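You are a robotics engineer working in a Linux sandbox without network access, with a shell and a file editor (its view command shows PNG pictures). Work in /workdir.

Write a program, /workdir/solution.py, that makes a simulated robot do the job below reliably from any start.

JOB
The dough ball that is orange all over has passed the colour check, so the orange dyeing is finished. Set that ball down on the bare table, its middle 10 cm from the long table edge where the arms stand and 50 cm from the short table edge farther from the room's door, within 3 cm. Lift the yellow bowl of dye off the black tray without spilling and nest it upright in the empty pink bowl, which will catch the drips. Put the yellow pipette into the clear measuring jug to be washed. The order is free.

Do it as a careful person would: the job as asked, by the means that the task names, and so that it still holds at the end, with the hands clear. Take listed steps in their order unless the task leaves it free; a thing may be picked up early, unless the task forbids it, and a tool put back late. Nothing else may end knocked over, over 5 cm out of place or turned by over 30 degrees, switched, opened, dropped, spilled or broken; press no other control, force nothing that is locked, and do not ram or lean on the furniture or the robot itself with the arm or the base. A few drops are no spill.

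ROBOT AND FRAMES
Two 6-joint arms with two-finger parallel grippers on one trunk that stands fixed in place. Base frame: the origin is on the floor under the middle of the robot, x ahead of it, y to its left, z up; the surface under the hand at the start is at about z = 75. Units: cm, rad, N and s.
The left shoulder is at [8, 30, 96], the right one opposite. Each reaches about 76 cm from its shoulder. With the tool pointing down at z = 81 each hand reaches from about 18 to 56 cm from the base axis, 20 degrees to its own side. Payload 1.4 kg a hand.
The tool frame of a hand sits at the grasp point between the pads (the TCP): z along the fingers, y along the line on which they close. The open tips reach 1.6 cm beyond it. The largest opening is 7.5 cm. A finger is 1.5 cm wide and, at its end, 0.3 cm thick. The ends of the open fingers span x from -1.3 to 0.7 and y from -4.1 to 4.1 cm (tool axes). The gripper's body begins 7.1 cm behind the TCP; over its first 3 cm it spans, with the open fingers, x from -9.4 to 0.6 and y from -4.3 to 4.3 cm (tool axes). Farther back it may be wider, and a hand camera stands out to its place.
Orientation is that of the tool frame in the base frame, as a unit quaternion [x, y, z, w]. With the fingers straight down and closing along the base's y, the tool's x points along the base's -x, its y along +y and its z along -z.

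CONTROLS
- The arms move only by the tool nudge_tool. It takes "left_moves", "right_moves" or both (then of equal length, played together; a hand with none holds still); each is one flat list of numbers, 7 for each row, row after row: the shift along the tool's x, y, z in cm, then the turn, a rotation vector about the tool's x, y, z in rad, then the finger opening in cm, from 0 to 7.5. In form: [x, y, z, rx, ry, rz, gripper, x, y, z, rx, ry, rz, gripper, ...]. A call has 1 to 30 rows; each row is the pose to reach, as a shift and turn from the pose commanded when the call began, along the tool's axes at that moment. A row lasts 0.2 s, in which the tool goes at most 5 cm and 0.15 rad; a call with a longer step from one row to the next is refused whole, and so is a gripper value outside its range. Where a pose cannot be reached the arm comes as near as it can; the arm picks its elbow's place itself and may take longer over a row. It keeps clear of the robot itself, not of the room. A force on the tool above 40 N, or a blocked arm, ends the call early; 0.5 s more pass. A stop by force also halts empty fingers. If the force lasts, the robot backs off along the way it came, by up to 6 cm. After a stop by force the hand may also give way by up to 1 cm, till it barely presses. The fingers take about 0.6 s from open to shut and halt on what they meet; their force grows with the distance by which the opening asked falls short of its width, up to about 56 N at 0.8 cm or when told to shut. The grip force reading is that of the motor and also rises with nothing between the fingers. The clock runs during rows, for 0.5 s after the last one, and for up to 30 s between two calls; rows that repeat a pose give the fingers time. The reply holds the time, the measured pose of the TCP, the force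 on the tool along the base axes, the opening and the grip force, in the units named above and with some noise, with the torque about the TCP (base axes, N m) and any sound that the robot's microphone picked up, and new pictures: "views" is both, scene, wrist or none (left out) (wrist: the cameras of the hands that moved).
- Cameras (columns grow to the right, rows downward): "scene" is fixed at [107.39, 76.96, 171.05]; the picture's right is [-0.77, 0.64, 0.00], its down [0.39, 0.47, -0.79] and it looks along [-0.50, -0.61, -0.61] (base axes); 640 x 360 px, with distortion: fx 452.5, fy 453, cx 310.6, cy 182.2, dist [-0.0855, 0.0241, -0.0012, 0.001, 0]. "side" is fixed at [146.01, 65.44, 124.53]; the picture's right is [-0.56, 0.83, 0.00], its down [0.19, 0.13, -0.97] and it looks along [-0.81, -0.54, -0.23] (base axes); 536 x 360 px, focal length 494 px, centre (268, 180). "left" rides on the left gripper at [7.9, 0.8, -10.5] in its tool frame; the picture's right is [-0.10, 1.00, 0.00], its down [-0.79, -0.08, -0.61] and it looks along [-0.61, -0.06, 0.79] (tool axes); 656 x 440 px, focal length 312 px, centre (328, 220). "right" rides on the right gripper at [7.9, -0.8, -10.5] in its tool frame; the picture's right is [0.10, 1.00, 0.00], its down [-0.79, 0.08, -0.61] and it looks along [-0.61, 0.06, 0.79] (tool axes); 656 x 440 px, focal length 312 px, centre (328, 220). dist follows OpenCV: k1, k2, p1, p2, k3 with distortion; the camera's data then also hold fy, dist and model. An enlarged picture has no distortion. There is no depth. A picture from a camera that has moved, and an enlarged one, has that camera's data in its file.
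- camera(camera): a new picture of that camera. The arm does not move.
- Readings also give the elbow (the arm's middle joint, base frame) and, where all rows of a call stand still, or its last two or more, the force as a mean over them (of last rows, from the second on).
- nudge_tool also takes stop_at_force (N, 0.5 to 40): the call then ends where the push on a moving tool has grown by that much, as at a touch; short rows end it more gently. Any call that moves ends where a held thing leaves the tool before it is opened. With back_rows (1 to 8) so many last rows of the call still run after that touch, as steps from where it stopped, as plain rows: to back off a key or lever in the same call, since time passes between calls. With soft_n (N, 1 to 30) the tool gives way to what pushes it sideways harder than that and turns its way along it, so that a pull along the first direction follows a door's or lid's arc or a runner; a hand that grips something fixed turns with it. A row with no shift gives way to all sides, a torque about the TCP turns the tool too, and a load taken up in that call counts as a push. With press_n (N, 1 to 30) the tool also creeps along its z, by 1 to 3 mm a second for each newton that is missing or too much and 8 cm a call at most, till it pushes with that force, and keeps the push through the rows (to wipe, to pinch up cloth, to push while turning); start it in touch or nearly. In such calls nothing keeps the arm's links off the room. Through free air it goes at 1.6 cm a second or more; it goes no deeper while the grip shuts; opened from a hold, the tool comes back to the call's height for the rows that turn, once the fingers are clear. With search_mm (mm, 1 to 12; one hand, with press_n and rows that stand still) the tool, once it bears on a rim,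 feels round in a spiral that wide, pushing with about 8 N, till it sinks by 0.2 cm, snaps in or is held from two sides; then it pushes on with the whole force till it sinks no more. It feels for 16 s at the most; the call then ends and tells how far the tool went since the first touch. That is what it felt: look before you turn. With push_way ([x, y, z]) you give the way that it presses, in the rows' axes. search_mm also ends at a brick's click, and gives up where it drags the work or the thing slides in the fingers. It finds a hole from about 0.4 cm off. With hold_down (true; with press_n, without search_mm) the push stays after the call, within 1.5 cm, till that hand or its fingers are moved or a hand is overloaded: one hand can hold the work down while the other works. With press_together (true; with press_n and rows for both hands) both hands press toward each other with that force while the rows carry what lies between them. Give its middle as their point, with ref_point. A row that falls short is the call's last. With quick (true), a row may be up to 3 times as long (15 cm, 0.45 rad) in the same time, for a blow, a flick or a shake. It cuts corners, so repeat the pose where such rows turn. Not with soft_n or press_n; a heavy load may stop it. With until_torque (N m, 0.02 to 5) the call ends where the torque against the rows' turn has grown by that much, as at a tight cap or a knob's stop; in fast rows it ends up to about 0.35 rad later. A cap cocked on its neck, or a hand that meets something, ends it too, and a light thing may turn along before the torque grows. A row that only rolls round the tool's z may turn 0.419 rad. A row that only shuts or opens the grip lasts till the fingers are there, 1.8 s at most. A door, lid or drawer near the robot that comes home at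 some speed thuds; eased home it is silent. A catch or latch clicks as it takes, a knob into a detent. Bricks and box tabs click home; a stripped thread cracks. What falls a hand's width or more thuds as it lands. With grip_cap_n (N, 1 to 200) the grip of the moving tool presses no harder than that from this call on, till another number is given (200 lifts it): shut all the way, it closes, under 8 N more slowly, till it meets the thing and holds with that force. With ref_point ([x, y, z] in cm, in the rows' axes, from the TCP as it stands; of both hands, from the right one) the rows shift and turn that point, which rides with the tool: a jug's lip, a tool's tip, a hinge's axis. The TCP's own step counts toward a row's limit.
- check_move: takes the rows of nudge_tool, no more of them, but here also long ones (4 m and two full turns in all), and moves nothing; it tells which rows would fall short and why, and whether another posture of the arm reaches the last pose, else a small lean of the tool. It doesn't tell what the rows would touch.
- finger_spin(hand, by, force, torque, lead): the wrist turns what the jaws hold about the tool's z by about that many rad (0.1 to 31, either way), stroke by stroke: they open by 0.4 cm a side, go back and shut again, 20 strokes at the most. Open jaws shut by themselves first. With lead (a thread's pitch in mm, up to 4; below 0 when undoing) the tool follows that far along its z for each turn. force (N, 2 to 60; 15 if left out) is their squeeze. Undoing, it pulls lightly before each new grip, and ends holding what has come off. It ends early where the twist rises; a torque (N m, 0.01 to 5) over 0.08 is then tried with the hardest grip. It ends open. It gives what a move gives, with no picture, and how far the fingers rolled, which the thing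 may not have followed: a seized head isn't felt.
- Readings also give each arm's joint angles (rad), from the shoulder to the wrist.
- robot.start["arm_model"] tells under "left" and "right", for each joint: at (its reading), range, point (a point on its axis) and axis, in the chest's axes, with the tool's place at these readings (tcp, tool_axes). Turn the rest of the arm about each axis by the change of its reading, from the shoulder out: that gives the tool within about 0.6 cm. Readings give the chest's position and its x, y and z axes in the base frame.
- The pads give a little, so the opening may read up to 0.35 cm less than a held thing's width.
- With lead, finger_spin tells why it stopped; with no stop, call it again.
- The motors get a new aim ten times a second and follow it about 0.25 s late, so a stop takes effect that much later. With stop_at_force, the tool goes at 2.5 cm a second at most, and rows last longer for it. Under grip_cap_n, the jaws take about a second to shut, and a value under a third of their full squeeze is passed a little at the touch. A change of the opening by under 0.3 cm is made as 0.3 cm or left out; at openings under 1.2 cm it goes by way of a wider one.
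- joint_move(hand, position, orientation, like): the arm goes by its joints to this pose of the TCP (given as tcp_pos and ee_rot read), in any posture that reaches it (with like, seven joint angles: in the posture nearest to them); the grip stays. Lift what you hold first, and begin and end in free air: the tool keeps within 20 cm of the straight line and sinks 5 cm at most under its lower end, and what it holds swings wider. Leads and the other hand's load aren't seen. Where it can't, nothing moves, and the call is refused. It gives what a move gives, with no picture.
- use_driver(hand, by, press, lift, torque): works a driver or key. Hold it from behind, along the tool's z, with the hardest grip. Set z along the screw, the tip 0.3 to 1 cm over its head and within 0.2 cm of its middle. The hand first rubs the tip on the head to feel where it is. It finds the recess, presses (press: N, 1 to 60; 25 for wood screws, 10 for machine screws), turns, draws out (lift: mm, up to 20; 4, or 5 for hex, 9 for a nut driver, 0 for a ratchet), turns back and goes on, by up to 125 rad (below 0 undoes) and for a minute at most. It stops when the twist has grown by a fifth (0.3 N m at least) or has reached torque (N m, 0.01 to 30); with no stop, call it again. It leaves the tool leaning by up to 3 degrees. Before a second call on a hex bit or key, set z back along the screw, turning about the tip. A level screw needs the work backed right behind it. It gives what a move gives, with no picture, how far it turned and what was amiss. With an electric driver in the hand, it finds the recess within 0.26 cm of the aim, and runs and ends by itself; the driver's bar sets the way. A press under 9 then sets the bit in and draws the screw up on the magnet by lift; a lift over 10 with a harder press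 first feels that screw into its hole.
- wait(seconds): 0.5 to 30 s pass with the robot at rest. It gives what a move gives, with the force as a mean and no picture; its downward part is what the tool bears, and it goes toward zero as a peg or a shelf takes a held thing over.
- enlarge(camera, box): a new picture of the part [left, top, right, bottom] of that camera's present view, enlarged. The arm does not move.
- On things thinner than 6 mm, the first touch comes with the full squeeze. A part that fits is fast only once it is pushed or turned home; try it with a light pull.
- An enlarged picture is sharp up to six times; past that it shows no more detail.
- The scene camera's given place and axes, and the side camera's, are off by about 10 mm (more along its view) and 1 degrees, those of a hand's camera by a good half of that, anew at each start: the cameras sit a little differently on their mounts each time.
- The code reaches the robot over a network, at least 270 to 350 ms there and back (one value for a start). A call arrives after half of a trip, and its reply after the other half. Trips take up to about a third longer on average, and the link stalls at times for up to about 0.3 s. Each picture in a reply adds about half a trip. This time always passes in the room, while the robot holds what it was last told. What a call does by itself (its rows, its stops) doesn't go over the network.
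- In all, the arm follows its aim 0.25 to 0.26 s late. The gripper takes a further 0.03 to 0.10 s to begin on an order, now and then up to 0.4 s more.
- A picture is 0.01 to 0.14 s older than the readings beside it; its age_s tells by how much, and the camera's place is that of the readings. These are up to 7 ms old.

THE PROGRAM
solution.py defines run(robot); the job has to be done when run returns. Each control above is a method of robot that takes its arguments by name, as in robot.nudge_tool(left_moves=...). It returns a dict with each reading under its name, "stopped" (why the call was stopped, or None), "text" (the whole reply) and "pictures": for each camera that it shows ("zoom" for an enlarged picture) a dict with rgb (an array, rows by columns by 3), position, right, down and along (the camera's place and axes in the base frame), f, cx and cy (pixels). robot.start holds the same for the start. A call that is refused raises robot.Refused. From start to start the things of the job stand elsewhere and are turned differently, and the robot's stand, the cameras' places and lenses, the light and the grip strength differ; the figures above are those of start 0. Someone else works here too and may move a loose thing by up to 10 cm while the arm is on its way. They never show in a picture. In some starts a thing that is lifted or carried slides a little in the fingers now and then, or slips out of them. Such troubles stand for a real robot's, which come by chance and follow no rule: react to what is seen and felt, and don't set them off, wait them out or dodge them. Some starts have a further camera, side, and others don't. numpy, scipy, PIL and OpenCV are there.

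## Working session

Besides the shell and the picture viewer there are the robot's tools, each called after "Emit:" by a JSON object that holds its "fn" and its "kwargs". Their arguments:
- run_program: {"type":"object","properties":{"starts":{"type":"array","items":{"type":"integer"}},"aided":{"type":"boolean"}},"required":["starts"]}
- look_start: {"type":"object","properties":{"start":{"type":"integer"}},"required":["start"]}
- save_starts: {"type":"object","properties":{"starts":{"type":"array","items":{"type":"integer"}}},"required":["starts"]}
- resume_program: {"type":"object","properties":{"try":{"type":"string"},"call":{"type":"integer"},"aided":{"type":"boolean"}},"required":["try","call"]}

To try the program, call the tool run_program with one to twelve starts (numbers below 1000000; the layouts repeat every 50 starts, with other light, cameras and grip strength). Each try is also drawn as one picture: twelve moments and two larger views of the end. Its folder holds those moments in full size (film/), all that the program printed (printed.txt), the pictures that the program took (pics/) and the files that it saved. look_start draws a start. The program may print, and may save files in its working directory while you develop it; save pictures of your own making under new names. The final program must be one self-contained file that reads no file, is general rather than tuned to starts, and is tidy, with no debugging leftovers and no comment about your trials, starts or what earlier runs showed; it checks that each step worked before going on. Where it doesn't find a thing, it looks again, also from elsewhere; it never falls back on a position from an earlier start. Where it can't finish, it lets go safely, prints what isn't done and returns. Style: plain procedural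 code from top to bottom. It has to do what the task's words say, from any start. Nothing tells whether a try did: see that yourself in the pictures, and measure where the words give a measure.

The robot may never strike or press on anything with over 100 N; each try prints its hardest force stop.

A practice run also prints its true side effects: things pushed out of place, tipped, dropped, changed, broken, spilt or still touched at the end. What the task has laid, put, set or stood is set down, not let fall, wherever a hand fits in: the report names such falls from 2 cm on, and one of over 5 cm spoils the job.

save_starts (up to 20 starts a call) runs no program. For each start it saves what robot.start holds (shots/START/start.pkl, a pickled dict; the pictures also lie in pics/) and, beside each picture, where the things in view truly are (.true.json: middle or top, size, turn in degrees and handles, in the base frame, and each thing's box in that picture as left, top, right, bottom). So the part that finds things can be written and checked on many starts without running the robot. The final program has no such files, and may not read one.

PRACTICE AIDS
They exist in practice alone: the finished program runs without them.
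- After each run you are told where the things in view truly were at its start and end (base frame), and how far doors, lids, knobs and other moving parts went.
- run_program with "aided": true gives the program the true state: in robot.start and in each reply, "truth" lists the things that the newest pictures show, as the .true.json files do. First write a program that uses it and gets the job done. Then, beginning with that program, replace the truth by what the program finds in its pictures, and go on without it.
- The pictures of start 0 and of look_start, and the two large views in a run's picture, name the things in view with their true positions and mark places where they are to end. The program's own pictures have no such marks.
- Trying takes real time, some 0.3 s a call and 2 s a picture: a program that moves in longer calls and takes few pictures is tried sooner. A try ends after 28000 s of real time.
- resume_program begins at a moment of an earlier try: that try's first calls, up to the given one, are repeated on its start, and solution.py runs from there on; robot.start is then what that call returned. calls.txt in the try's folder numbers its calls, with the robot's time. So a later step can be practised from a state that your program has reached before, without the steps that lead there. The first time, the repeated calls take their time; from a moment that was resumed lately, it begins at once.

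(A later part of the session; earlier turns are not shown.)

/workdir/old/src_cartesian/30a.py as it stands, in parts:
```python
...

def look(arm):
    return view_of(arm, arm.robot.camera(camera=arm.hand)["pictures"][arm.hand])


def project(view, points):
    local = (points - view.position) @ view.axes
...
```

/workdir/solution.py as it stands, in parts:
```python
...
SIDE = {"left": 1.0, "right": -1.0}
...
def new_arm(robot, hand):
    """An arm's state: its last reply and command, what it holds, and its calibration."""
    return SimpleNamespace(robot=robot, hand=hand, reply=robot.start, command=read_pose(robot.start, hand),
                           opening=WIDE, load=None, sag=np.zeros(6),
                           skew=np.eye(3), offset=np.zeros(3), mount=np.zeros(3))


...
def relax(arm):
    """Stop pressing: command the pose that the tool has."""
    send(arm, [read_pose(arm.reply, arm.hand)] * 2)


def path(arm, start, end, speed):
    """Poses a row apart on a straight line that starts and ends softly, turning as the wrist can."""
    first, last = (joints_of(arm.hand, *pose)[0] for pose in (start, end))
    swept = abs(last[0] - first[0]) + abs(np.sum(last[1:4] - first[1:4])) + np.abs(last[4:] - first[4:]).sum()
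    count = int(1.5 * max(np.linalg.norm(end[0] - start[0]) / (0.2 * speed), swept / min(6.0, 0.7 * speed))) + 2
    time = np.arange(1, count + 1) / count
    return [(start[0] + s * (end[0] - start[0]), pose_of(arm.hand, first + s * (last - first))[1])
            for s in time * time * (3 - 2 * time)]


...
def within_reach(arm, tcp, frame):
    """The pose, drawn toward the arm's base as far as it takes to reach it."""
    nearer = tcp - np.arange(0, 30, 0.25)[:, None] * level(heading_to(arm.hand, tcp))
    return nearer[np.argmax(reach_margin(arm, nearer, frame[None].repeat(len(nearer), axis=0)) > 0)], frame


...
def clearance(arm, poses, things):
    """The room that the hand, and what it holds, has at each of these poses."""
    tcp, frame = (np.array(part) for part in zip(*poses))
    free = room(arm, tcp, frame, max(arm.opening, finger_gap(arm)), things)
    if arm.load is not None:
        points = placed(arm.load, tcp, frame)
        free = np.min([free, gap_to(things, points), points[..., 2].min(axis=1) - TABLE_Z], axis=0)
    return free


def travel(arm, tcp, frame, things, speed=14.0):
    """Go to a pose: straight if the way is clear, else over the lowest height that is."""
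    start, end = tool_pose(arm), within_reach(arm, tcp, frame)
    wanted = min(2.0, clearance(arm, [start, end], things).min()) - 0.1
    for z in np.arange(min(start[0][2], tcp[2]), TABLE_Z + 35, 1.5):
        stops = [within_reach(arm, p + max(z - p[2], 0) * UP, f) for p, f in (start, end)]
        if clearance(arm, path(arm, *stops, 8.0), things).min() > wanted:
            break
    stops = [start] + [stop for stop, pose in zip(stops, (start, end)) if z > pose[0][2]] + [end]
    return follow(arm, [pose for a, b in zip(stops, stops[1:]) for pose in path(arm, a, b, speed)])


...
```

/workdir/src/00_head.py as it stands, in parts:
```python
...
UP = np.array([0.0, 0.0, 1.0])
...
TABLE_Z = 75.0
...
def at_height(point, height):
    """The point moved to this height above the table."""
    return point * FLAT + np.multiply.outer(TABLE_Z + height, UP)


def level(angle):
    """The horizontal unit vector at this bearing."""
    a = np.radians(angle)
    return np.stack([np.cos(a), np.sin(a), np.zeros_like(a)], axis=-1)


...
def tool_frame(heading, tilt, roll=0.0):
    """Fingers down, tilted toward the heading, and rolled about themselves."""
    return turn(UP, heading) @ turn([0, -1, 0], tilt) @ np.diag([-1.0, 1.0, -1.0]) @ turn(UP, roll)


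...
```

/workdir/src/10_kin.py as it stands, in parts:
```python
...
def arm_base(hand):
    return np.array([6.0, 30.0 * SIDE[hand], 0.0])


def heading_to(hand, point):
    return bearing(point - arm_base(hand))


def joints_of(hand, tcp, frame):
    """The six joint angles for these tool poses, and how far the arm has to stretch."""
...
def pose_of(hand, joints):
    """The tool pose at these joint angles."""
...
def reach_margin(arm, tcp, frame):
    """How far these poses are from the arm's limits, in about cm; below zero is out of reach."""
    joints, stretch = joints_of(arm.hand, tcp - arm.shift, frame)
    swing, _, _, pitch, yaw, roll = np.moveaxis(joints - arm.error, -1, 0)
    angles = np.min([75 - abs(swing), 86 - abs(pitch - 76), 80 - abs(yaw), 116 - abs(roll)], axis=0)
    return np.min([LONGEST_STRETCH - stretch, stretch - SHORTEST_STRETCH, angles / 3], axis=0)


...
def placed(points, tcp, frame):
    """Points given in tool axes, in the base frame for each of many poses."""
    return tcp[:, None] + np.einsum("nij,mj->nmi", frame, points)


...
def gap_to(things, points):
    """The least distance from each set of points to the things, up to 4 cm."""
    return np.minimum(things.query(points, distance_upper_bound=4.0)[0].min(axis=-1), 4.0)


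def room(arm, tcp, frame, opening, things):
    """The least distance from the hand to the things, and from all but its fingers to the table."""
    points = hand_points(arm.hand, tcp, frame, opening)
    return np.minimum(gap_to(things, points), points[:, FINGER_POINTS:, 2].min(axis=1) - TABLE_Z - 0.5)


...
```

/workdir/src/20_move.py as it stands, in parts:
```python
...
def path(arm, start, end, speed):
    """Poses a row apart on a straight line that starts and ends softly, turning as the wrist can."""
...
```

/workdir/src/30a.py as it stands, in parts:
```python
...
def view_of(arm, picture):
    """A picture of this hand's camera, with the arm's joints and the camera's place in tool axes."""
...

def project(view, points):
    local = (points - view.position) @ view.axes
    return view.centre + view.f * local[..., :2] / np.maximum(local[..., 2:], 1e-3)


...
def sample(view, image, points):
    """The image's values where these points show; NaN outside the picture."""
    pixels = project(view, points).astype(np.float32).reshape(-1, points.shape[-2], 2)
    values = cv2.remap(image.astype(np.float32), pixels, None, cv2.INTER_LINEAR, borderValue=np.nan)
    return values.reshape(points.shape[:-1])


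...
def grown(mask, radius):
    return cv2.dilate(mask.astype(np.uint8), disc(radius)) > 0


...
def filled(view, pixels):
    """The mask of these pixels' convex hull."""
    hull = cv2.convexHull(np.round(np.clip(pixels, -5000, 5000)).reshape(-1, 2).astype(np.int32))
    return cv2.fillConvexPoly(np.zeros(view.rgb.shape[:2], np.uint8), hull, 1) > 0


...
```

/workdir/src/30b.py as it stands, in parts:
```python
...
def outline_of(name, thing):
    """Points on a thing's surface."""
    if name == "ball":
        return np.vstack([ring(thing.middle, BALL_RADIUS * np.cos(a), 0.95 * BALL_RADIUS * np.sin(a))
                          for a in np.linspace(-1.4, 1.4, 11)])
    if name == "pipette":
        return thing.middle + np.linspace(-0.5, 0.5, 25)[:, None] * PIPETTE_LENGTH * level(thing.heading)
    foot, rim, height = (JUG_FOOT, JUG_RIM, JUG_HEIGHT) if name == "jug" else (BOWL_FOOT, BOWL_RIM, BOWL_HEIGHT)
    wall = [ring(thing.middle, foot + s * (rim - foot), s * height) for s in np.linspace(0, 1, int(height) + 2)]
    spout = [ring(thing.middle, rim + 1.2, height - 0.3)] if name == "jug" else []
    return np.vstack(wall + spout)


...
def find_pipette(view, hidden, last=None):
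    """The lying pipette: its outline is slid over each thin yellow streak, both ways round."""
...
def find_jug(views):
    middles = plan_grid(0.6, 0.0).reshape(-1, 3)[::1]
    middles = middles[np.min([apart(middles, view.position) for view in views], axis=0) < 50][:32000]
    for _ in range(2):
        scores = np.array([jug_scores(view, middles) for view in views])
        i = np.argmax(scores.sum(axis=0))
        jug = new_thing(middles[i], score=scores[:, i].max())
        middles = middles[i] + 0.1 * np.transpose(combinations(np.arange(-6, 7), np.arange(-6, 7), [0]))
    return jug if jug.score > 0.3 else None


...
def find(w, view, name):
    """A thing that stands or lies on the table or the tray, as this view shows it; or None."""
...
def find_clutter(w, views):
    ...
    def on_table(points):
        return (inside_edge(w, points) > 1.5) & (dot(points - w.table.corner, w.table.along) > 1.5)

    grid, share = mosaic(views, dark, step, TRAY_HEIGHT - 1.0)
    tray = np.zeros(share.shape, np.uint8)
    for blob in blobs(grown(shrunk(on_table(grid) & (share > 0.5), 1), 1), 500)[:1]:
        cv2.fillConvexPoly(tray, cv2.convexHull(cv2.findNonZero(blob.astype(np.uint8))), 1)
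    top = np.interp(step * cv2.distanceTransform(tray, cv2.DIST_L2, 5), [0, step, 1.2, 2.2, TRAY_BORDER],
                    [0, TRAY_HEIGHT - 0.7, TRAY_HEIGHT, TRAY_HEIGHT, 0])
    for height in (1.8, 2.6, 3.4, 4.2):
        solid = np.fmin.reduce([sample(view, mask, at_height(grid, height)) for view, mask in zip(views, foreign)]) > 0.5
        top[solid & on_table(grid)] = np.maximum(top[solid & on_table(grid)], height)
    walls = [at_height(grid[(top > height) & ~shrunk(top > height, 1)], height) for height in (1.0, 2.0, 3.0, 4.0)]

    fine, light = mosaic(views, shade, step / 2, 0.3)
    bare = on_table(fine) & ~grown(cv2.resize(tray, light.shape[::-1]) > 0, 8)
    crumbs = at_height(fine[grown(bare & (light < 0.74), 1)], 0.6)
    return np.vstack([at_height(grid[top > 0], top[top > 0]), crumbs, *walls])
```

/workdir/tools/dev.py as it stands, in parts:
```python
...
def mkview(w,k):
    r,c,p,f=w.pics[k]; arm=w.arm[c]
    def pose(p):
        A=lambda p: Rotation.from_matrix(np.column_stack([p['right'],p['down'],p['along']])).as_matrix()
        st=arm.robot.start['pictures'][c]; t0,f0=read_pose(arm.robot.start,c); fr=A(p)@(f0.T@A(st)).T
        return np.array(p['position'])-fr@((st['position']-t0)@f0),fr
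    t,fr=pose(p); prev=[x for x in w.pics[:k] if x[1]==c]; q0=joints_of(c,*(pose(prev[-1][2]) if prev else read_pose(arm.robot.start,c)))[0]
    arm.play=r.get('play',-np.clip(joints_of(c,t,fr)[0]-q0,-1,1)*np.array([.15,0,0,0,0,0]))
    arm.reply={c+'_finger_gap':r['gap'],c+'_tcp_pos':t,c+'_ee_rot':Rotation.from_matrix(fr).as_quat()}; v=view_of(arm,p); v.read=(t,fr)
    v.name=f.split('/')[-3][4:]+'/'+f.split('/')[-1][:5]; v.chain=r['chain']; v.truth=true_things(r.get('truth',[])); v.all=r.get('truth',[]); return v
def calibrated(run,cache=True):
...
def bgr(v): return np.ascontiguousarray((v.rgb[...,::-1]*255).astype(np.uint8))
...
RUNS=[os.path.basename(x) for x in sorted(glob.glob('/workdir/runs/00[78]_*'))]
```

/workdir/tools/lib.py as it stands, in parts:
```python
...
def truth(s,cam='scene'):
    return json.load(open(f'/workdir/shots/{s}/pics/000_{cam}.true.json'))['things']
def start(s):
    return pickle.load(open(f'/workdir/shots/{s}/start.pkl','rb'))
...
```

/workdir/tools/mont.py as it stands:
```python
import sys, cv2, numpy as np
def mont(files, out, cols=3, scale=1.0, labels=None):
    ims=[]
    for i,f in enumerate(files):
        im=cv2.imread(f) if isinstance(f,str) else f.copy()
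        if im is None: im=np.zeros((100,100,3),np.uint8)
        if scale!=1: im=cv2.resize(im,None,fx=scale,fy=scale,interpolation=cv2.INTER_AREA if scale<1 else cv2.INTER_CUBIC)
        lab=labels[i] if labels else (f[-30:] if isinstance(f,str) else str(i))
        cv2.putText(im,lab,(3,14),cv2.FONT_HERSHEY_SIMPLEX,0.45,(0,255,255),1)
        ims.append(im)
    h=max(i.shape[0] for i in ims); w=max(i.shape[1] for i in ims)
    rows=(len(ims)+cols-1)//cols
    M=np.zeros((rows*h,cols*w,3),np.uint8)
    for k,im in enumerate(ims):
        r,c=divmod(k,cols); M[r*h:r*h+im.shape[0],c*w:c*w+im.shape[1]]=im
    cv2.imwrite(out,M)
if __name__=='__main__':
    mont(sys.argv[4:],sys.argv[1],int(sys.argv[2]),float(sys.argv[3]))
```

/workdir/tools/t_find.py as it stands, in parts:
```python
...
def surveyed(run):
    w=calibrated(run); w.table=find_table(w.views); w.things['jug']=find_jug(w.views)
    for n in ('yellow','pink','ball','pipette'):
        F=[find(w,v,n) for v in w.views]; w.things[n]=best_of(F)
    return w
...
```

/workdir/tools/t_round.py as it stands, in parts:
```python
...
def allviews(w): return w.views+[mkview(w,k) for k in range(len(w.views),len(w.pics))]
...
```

```bash
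cd /workdir && for r in runs/00[78]_*; do echo -n "$r "; grep "TRUE yellow \[" $r/log.txt | tail -1 | cut -c12-60 | tr '\n' ' '; grep "TRUE pink" $r/log.txt | sed -n '1p;$p' | cut -c12-45 | tr '\n' ' '; echo; done; cat > /tmp/t_other.py <<'EOF'
import sys; sys.path.insert(0,'/workdir/tools')
from dev import *
from t_round import allviews
from t_find import surveyed
ims=[];labs=[]
for run in RUNS:
    w=surveyed(run); out=[]
    for v in allviews(w):
        if 'ball' in v.truth: T=v.truth['ball']
        else: continue
        if 'move_ball' in v.chain and 'close_in' not in v.chain: continue
        if 'yellow' in v.truth: w.things['yellow']=v.truth['yellow']
        h=v.hidden; v.hidden=h|grown(filled(v,project(v,outline_of('ball',T))),8); w.things.pop('ball',None)
        f=find(w,v,'ball'); v.hidden=h
        if f: out.append('%s %s c%.2f f%.2f'%(v.name,f.middle.round(0),f.cover,f.fill))
    print(run,out)
    v=w.views[2]; ims.append(bgr(v)); labs.append(run)
mont(ims[:4],'/tmp/m.png',2,1.0,labs)
EOF
python3 /tmp/t_other.py
```

```text
runs/007_start0 yellow [46.8 30.7 79.5] 92.0  [11.9, 11.7, 5.5] pink [46.2 30.7 77.7] 88.0   pink [46.6 30.8 77.8] 88.0 1 [11.6 
runs/007_start6 yellow [61.8 64.  77.7] 82.0  [11.9, 11.7, 5.5] pink [50.8 32.9 77.7] 112.0   pink [50.8 32.9 77.7] 112.0  [11.6 
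runs/008_start11 yellow [40.6 23.5 79.6] 97.0  [11.9, 11.7, 5.5] pink [39.8 23.8 77.7] 169.0   pink [40.6 23.5 77.7] 169.0  [11.6 
runs/008_start18 yellow [51.  28.  79.3] 80.0  [11.9, 11.7, 5.5] pink [51.8 26.4 77.7] 83.0   pink [51.  27.9 77.8] 80.0 1 [11.6 
runs/008_start2 yellow [41.1 37.4 79.5] 90.0  [11.9, 11.7, 5.5] pink [41.1 37.3 77.7] 86.0   pink [41.1 37.3 77.7] 86.0   
runs/008_start25 yellow [52.  35.3 79.3] 71.0  [11.9, 11.7, 5.5] pink [50.3 34.5 77.7] 113.0   pink [52.  35.3 77.7] 111.0  [11.6 
runs/008_start27 yellow [41.1 32.3 79.5] 113.0  [11.9, 11.7, 5.5] pink [40.1 32.2 77.7] -80.0   pink [41.1 32.3 77.7] -81.0  [11.6 
runs/008_start30 yellow [51.9 43.2 79.4] 83.0  [11.9, 11.7, 5.5] pink [51.3 43.  77.7] 170.0   pink [51.9 43.2 77.7] 166.0  [11.6 
runs/008_start5 yellow [47.  22.1 79.6] 79.0  [11.9, 11.7, 5.5] pink [47.  22.  77.7] 90.0   pink [47.  22.1 77.7] 88.0  [11.6, 
runs/008_start9 yellow [45.7 35.3 79.3] 95.0  [11.9, 11.7, 5.5] pink [45.3 35.2 77.7] -166.0   pink [45.6 35.3 77.8] -164.0 1 [11 
007_start0 []
007_start6 []
008_start11 []
008_start18 []
008_start2 []
008_start25 []
008_start27 []
008_start30 []
008_start5 []
008_start9 []
```

View /tmp/m.png

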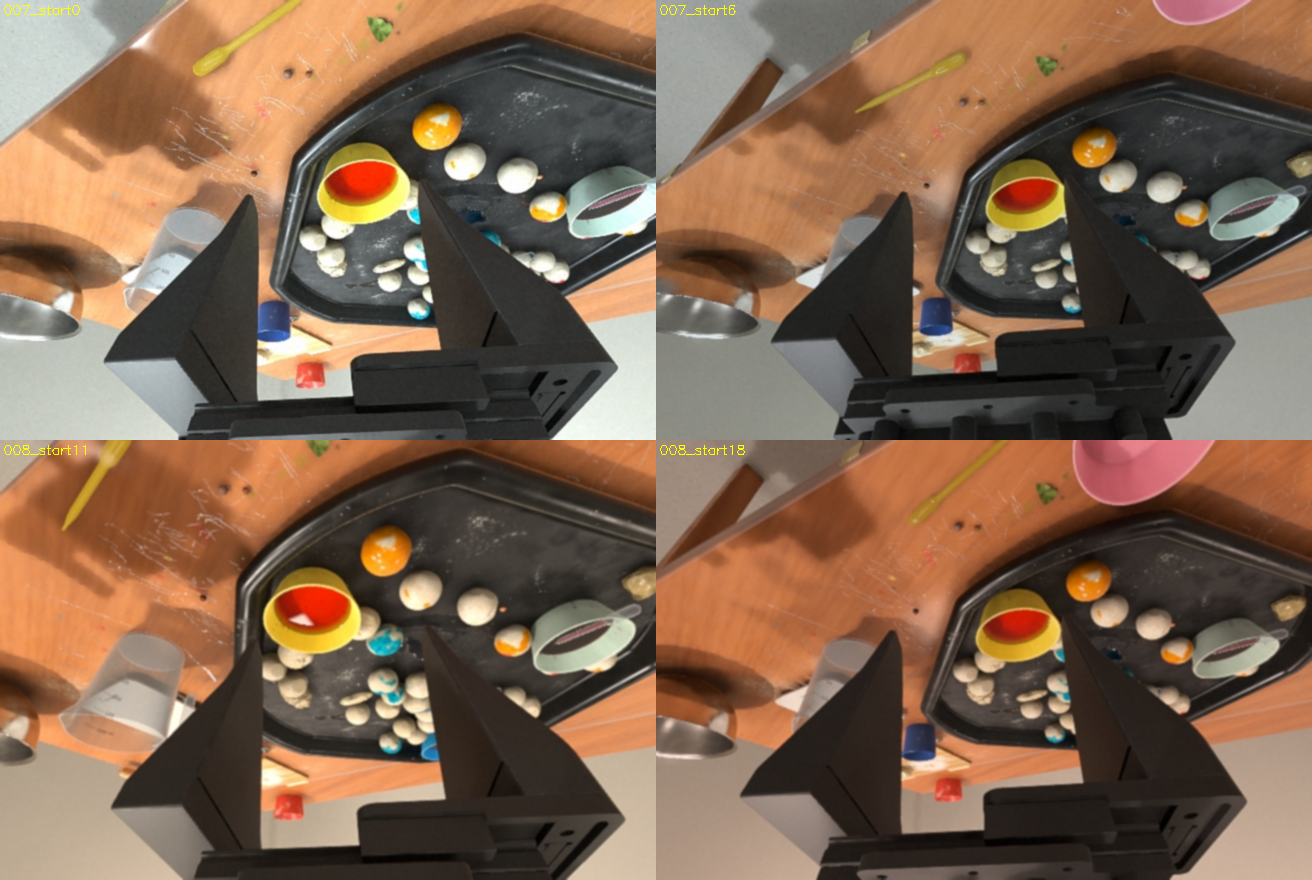

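```bash
cd /workdir && cat > src/20_move.py <<'EOF'
# ---------------------------------------------------------------- moving

FRICTION = np.array([0.22, 0.72, 0.5, 0.43, 0.35, 0.32])
BACKLASH = np.array([0.15, 0.0, 0.0, 0.0, 0.0, 0.0])
LEAST_BEND = 9.0
WIDE = 7.5


class Stopped(Exception):
    """A move has ended early: the hand met something, or lost what it held."""


def read_pose(reply, hand):
    return np.array(reply[hand + "_tcp_pos"]), Rotation.from_quat(reply[hand + "_ee_rot"]).as_matrix()


def new_arm(robot, hand):
    """An arm's state: its last reply and command, what it holds, and its calibration."""
    return SimpleNamespace(robot=robot, hand=hand, reply=robot.start, command=read_pose(robot.start, hand),
                           opening=WIDE, load=None, sag=np.zeros(6), play=np.zeros(6),
                           error=np.zeros(6), shift=np.zeros(3), mount=np.zeros(3), balance=np.ones(3))


def read_joints(arm):
    return joints_of(arm.hand, *read_pose(arm.reply, arm.hand))[0]


def true_pose(arm, joints):
    """Where the tool really is when the motors read these angles."""
    tcp, frame = pose_of(arm.hand, joints + arm.error)
    return tcp + arm.shift, frame


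def tool_pose(arm):
    return true_pose(arm, read_joints(arm) + arm.play)


def finger_gap(arm):
    return arm.reply[arm.hand + "_finger_gap"]


def send(arm, commands, **options):
    """Play these commanded poses as rows."""
    for first in range(0, len(commands), 30):
        (origin, axes), before = arm.command, read_joints(arm)
        rows = [[*(axes.T @ (tcp - origin)), *Rotation.from_matrix(axes.T @ frame).as_rotvec(), arm.opening]
                for tcp, frame in commands[first:first + 30]]
        arm.reply = arm.robot.nudge_tool(**{arm.hand + "_moves": np.ravel(rows).tolist()}, **options)
        arm.command = commands[first + len(rows) - 1]
        arm.play = np.clip(arm.play + before - read_joints(arm), -BACKLASH, BACKLASH)
        if arm.reply["stopped"] or "out of reach" in arm.reply["text"]:
            arm.command = read_pose(arm.reply, arm.hand)
        if arm.reply["stopped"]:
            raise Stopped(arm.reply["stopped"])


def set_fingers(arm, opening, rows=4, **options):
    arm.opening = opening
    send(arm, [arm.command] * rows, **options)


def relax(arm):
    """Stop pressing: command the pose that the tool has."""
    arm.sag = np.zeros(6)
    send(arm, [read_pose(arm.reply, arm.hand)] * 2)


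def path(arm, start, end, speed):
    """Poses a row apart on a straight line that starts and ends softly, turning as the wrist can."""
    first, last = (joints_of(arm.hand, *pose)[0] for pose in (start, end))
    swept = abs(last[0] - first[0]) + abs(np.sum(last[1:4] - first[1:4])) + np.abs(last[4:] - first[4:]).sum()
    count = int(1.5 * max(np.linalg.norm(end[0] - start[0]) / (0.2 * speed), swept / min(6.0, 0.7 * speed))) + 2
    time = np.arange(1, count + 1) / count
    return [(start[0] + s * (end[0] - start[0]), pose_of(arm.hand, first + s * (last - first))[1])
            for s in time * time * (3 - 2 * time)]


def motor_angles(arm, tcp, frame):
    """The angles to ask of the motors for this pose, given how the arm sags."""
    frame = Rotation.from_rotvec(arm.sag[3:]).as_matrix() @ frame
    angles = joints_of(arm.hand, tcp + arm.sag[:3] - arm.shift, frame)[0] - arm.error
    return angles + max(angles[2] + LEAST_BEND, 0.0) * np.array([0.0, 0.5, -1.0, 0.5, 0.0, 0.0])


def follow(arm, poses, touching=False):
    """Go through these poses, leading each joint by what friction holds it back, and learn the sag."""
    at = motor_angles(arm, *tool_pose(arm))
    lead, commands = joints_of(arm.hand, *arm.command)[0] - at, []
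    for pose in poses:
        goal = motor_angles(arm, *pose)
        moving = np.abs(goal - at) > 0.1
        lead = np.where(moving, np.sign(goal - at) * (FRICTION + BACKLASH), lead)
        at = np.where(moving, goal, at)
        commands.append(pose_of(arm.hand, at + lead))
    send(arm, commands + commands[-1:] * 2)
    if not touching:
        tcp, frame = tool_pose(arm)
        short = np.concatenate([poses[-1][0] - tcp, Rotation.from_matrix(poses[-1][1] @ frame.T).as_rotvec()])
        most = np.repeat([2.0, 0.06], 3)
        arm.sag = np.clip(arm.sag + 0.6 * short, -most, most)


def within_reach(arm, tcp, frame):
    """The pose, drawn toward the arm's base as far as it takes to reach it."""
    nearer = tcp - np.arange(0, 30, 0.25)[:, None] * level(heading_to(arm.hand, tcp))
    return nearer[np.argmax(reach_margin(arm, nearer, frame[None].repeat(len(nearer), axis=0)) > 0)], frame


def move(arm, tcp, frame, speed=6.0, touching=False):
    follow(arm, path(arm, tool_pose(arm), within_reach(arm, tcp, frame), speed), touching)


def settle(arm, tcp, frame, speed=5.0):
    """Go straight to a pose, and once more if the tool ends short of it."""
    for _ in range(3):
        move(arm, tcp, frame, speed)
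        if np.linalg.norm(tool_pose(arm)[0] - tcp) < 0.35:
            break


def rise(arm, height, speed=6.0):
    tcp, frame = tool_pose(arm)
    move(arm, tcp + height * UP, frame, speed)


def clearance(arm, poses, things):
    """The room that the hand, and what it holds, has at each of these poses."""
    tcp, frame = (np.array(part) for part in zip(*poses))
    free = room(arm, tcp, frame, max(arm.opening, finger_gap(arm)), things)
    if arm.load is not None:
        points = placed(arm.load, tcp, frame)
        free = np.min([free, gap_to(things, points), points[..., 2].min(axis=1) - TABLE_Z], axis=0)
    return free


def travel(arm, tcp, frame, things, speed=14.0):
    """Go to a pose: straight if the way is clear, else over the lowest height that is."""
    ends = [tool_pose(arm), within_reach(arm, tcp, frame)]
    tight = clearance(arm, ends, things)
    for z in np.arange(min(p[2] for p, _ in ends), TABLE_Z + 35, 1.0):
        stops = [within_reach(arm, p + max(z - p[2], 0) * UP, f) for p, f in ends]
        way = path(arm, *stops, 6.0)
        wanted = (tight + 0.3 * cdist([p for p, _ in way], [p for p, _ in ends])).min(axis=1).clip(max=2.0)
        if (clearance(arm, way, things) > wanted - 0.2).all():
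            break
    stops = ends[:1] + [stop for stop, (p, _) in zip(stops, ends) if z > p[2] + 0.1] + ends[1:]
    follow(arm, [pose for a, b in zip(stops, stops[1:]) for pose in path(arm, a, b, speed)])


def lookout(hand, heading, distance, height, tilt):
    return arm_base(hand) + distance * level(heading) + (TABLE_Z + height) * UP, tool_frame(heading, tilt)


def park(arm, things):
    rest = lookout(arm.hand, 20 * SIDE[arm.hand], 26, 24, 10)
    if np.linalg.norm(tool_pose(arm)[0] - rest[0]) > 2:
        travel(arm, *rest, things)


EOF
python3 - <<'EOF'
s=open('/workdir/src/30a.py').read()
s=s.replace('''def project(view, points):''','''def look(arm):
    return view_of(arm, arm.robot.camera(camera=arm.hand)["pictures"][arm.hand])


def project(view, points):''')
open('/workdir/src/30a.py','w').write(s)
s=open('/workdir/src/30b.py').read()
s=s.replace('''        solid = np.fmin.reduce([sample(view, mask, at_height(grid, height)) for view, mask in zip(views, foreign)]) > 0.5
        top[solid & on_table(grid)] = np.maximum(top[solid & on_table(grid)], height)
''','''        seen = np.array([sample(view, mask, at_height(grid, height)) for view, mask in zip(views, foreign)])
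        solid = on_table(grid) & ~(seen < 0.5).any(axis=0) & ((seen > 0.5).sum(axis=0) > 1)
        top[solid] = np.maximum(top[solid], height)
''')
s=s.replace('''    if name == "pipette":
        thing = find_pipette(view, hidden, last)
''','''    if name == "pipette":
        if "jug" in w.things:
            hidden = hidden | filled(view, project(view, outline_of("jug", w.things["jug"])))
        thing = find_pipette(view, hidden, last)
''')
s=s.replace('reshape(-1, 3)[::1]','reshape(-1, 3)')
open('/workdir/src/30b.py','w').write(s)
EOF
grep -n "def look" src/*.py; cat tools/lib.py
```

```text
src/20_move.py:150:def lookout(hand, heading, distance, height, tilt):
src/30a.py:40:def look(arm):
src/50_job.py:6:def look_at(w, name, point=None):
import json,pickle,cv2,numpy as np,os,glob
from scipy.spatial.transform import Rotation as Rot
def loadpic(path):
    p=json.load(open(path[:-4]+'.json'))
    for k in ('position','right','down','along','dist'):
        if k in p: p[k]=np.array(p[k],float)
    p['rgb']=cv2.imread(path)[:,:,::-1].copy()
    return p
def proj(p,X):
    d=np.atleast_2d(np.array(X,float))-p['position']
    z=d@p['along']; x=d@p['right']/z; y=d@p['down']/z
    if 'dist' in p:
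        k1,k2,p1,p2,k3=p['dist']; r2=x*x+y*y; s=1+k1*r2+k2*r2**2+k3*r2**3
        x,y=x*s+2*p1*x*y+p2*(r2+2*x*x), y*s+p1*(r2+2*y*y)+2*p2*x*y
    return np.c_[x*p['f']+p['cx'],y*p.get('fy',p['f'])+p['cy']]
def truth(s,cam='scene'):
    return json.load(open(f'/workdir/shots/{s}/pics/000_{cam}.true.json'))['things']
def start(s):
    return pickle.load(open(f'/workdir/shots/{s}/start.pkl','rb'))
def ortho(p,z,x0,x1,y0,y1,S=10):
    xs,ys=np.meshgrid(np.arange(x0*S,x1*S)/S,np.arange(y0*S,y1*S)/S,indexing='ij')
    P=np.c_[xs.ravel(),ys.ravel(),np.full(xs.size,float(z))]
    uv=(proj(p,P)-0.5).astype(np.float32); uv[(P-p['position'])@p['along']<1]=-1
    return cv2.remap(p['rgb'],uv[:,0].reshape(xs.shape),uv[:,1].reshape(xs.shape),cv2.INTER_LINEAR)
def grid(im,x0,x1,y0,y1,S=10,step=5):
    im=im.copy()
    for x in range(x0,x1,step):
        for y in range(y0,y1,step): cv2.circle(im,((y-y0)*S,(x-x0)*S),1,(0,255,0),-1)
        cv2.putText(im,str(x),(0,(x-x0)*S+4),0,0.35,(255,255,255))
    for y in range(y0,y1,10): cv2.putText(im,str(y),((y-y0)*S,im.shape[0]-3),0,0.35,(255,255,255))
    return im
def runpics(run):
    """[(reply, camera name, picture dict with rgb, file)] of a dev run"""
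    log=pickle.load(open(f'/workdir/runs/{run}/log.pkl','rb')); files=[f for f in sorted(glob.glob(f'/workdir/runs/{run}/pics/*.png')) if '/000_' not in f]
    out=[]; k=0
    for r in log:
        for c,p in r['pictures'].items():
            f=files[k]; k+=1; assert f.endswith(c+'.png'),(f,c)
            out.append((r,c,dict(p,rgb=cv2.imread(f)[:,:,::-1].copy()),f))
    return out
```

View /workdir/start0/pics/000_scene.png

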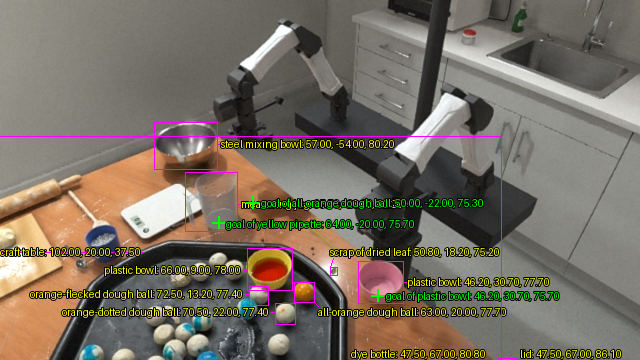

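```bash
cd /workdir/tools && python3 -c "
import lib,numpy as np
seen=set()
for c in ('scene','left','right','side'):
    try: T=lib.truth(0,c)
    except Exception as e: continue
    for t in T:
        k=(t['name'],tuple(t['centre']))
        if k not in seen and t['centre'][0]<75 and 'ball' not in t['name']: seen.add(k); print(t['name'],t['centre'],t['size'])
"; ls ../runs/007_start0/pics | head -30 | tr '\n' ' '
```

```text
plastic bowl [66.0, 9.0, 78.0] [11.9, 11.7, 5.5]
plastic bowl [46.2, 30.7, 77.7] [11.6, 11.4, 5.5]
yellow pipette [45.0, 7.3, 75.5] [14.8, 1.0, 1.3]
measuring jug [65.5, -20.0, 82.2] [17.3, 12.0, 14.5]
scrap of dried leaf [50.8, 18.2, 75.2] [1.9, 2.7, 0.4]
dark dried chickpea [51.3, 9.8, 75.3] [0.7, 0.7, 0.6]
dark dried chickpea [50.1, 7.9, 75.4] [1.0, 0.9, 0.9]
steel mixing bowl [57.0, -54.0, 80.2] [22.0, 21.7, 10.5]
000_left.json 000_left.png 000_right.json 000_right.png 000_scene.json 000_scene.png 000_side.json 000_side.png 005_left.json 005_left.png 007_left.json 007_left.png 010_left.json 010_left.png 012_left.json 012_left.png 016_right.json 016_right.png 019_right.json 019_right.png 021_right.json 021_right.png 024_right.json 024_right.png 026_right.json 026_right.png 032_left.json 032_left.png 034_left.json 034_left.png Traceback (most recent call last):
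  File "<string>", line 9, in <module>
    if k not in seen and t['centre'][0]<75 and 'ball' not in t['name']: seen.add(k); print(t['name'],t['centre'],t['size'])
                                                                                                                 ~^^^^^^^^
KeyError: 'size'
```

```bash
cd /workdir/tools && cat > /tmp/t_b.py <<'EOF'
import sys; sys.path.insert(0,'/workdir/tools')
from dev import *
from t_round import allviews
ims=[];labs=[]
for run in RUNS:
    w=calibrated(run); o=w.true.corner-[40,-72,75]; S=set()
    for v in w.views:
        for t in v.all:
            if 'bowl' in t['name'] or 'bottle' in t['name'] or 'cup' in t['name']: S.add((t['name'],tuple((np.array(t['centre'])-o).round(0).tolist())))
    if run in RUNS[:2]: print(run,o,sorted(S))
    if o[1]<0 or run==RUNS[0]: ims+=[bgr(w.views[0]),bgr(w.views[3])]; labs+=[run]*2
mont(ims[:4],'/tmp/m.png',2,1.0,labs)
EOF
python3 /tmp/t_b.py
```

```text
007_start0 [0. 0. 0.] [('dye bottle', (48.0, 67.0, 81.0)), ('plastic bowl', (46.0, 31.0, 78.0)), ('plastic bowl', (66.0, 9.0, 78.0)), ('steel mixing bowl', (57.0, -54.0, 80.0))]
007_start6 [5. 0. 0.] [('dye bottle', (48.0, 67.0, 81.0)), ('plastic bowl', (46.0, 33.0, 78.0)), ('plastic bowl', (66.0, 9.0, 78.0)), ('steel mixing bowl', (57.0, -54.0, 80.0))]
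```

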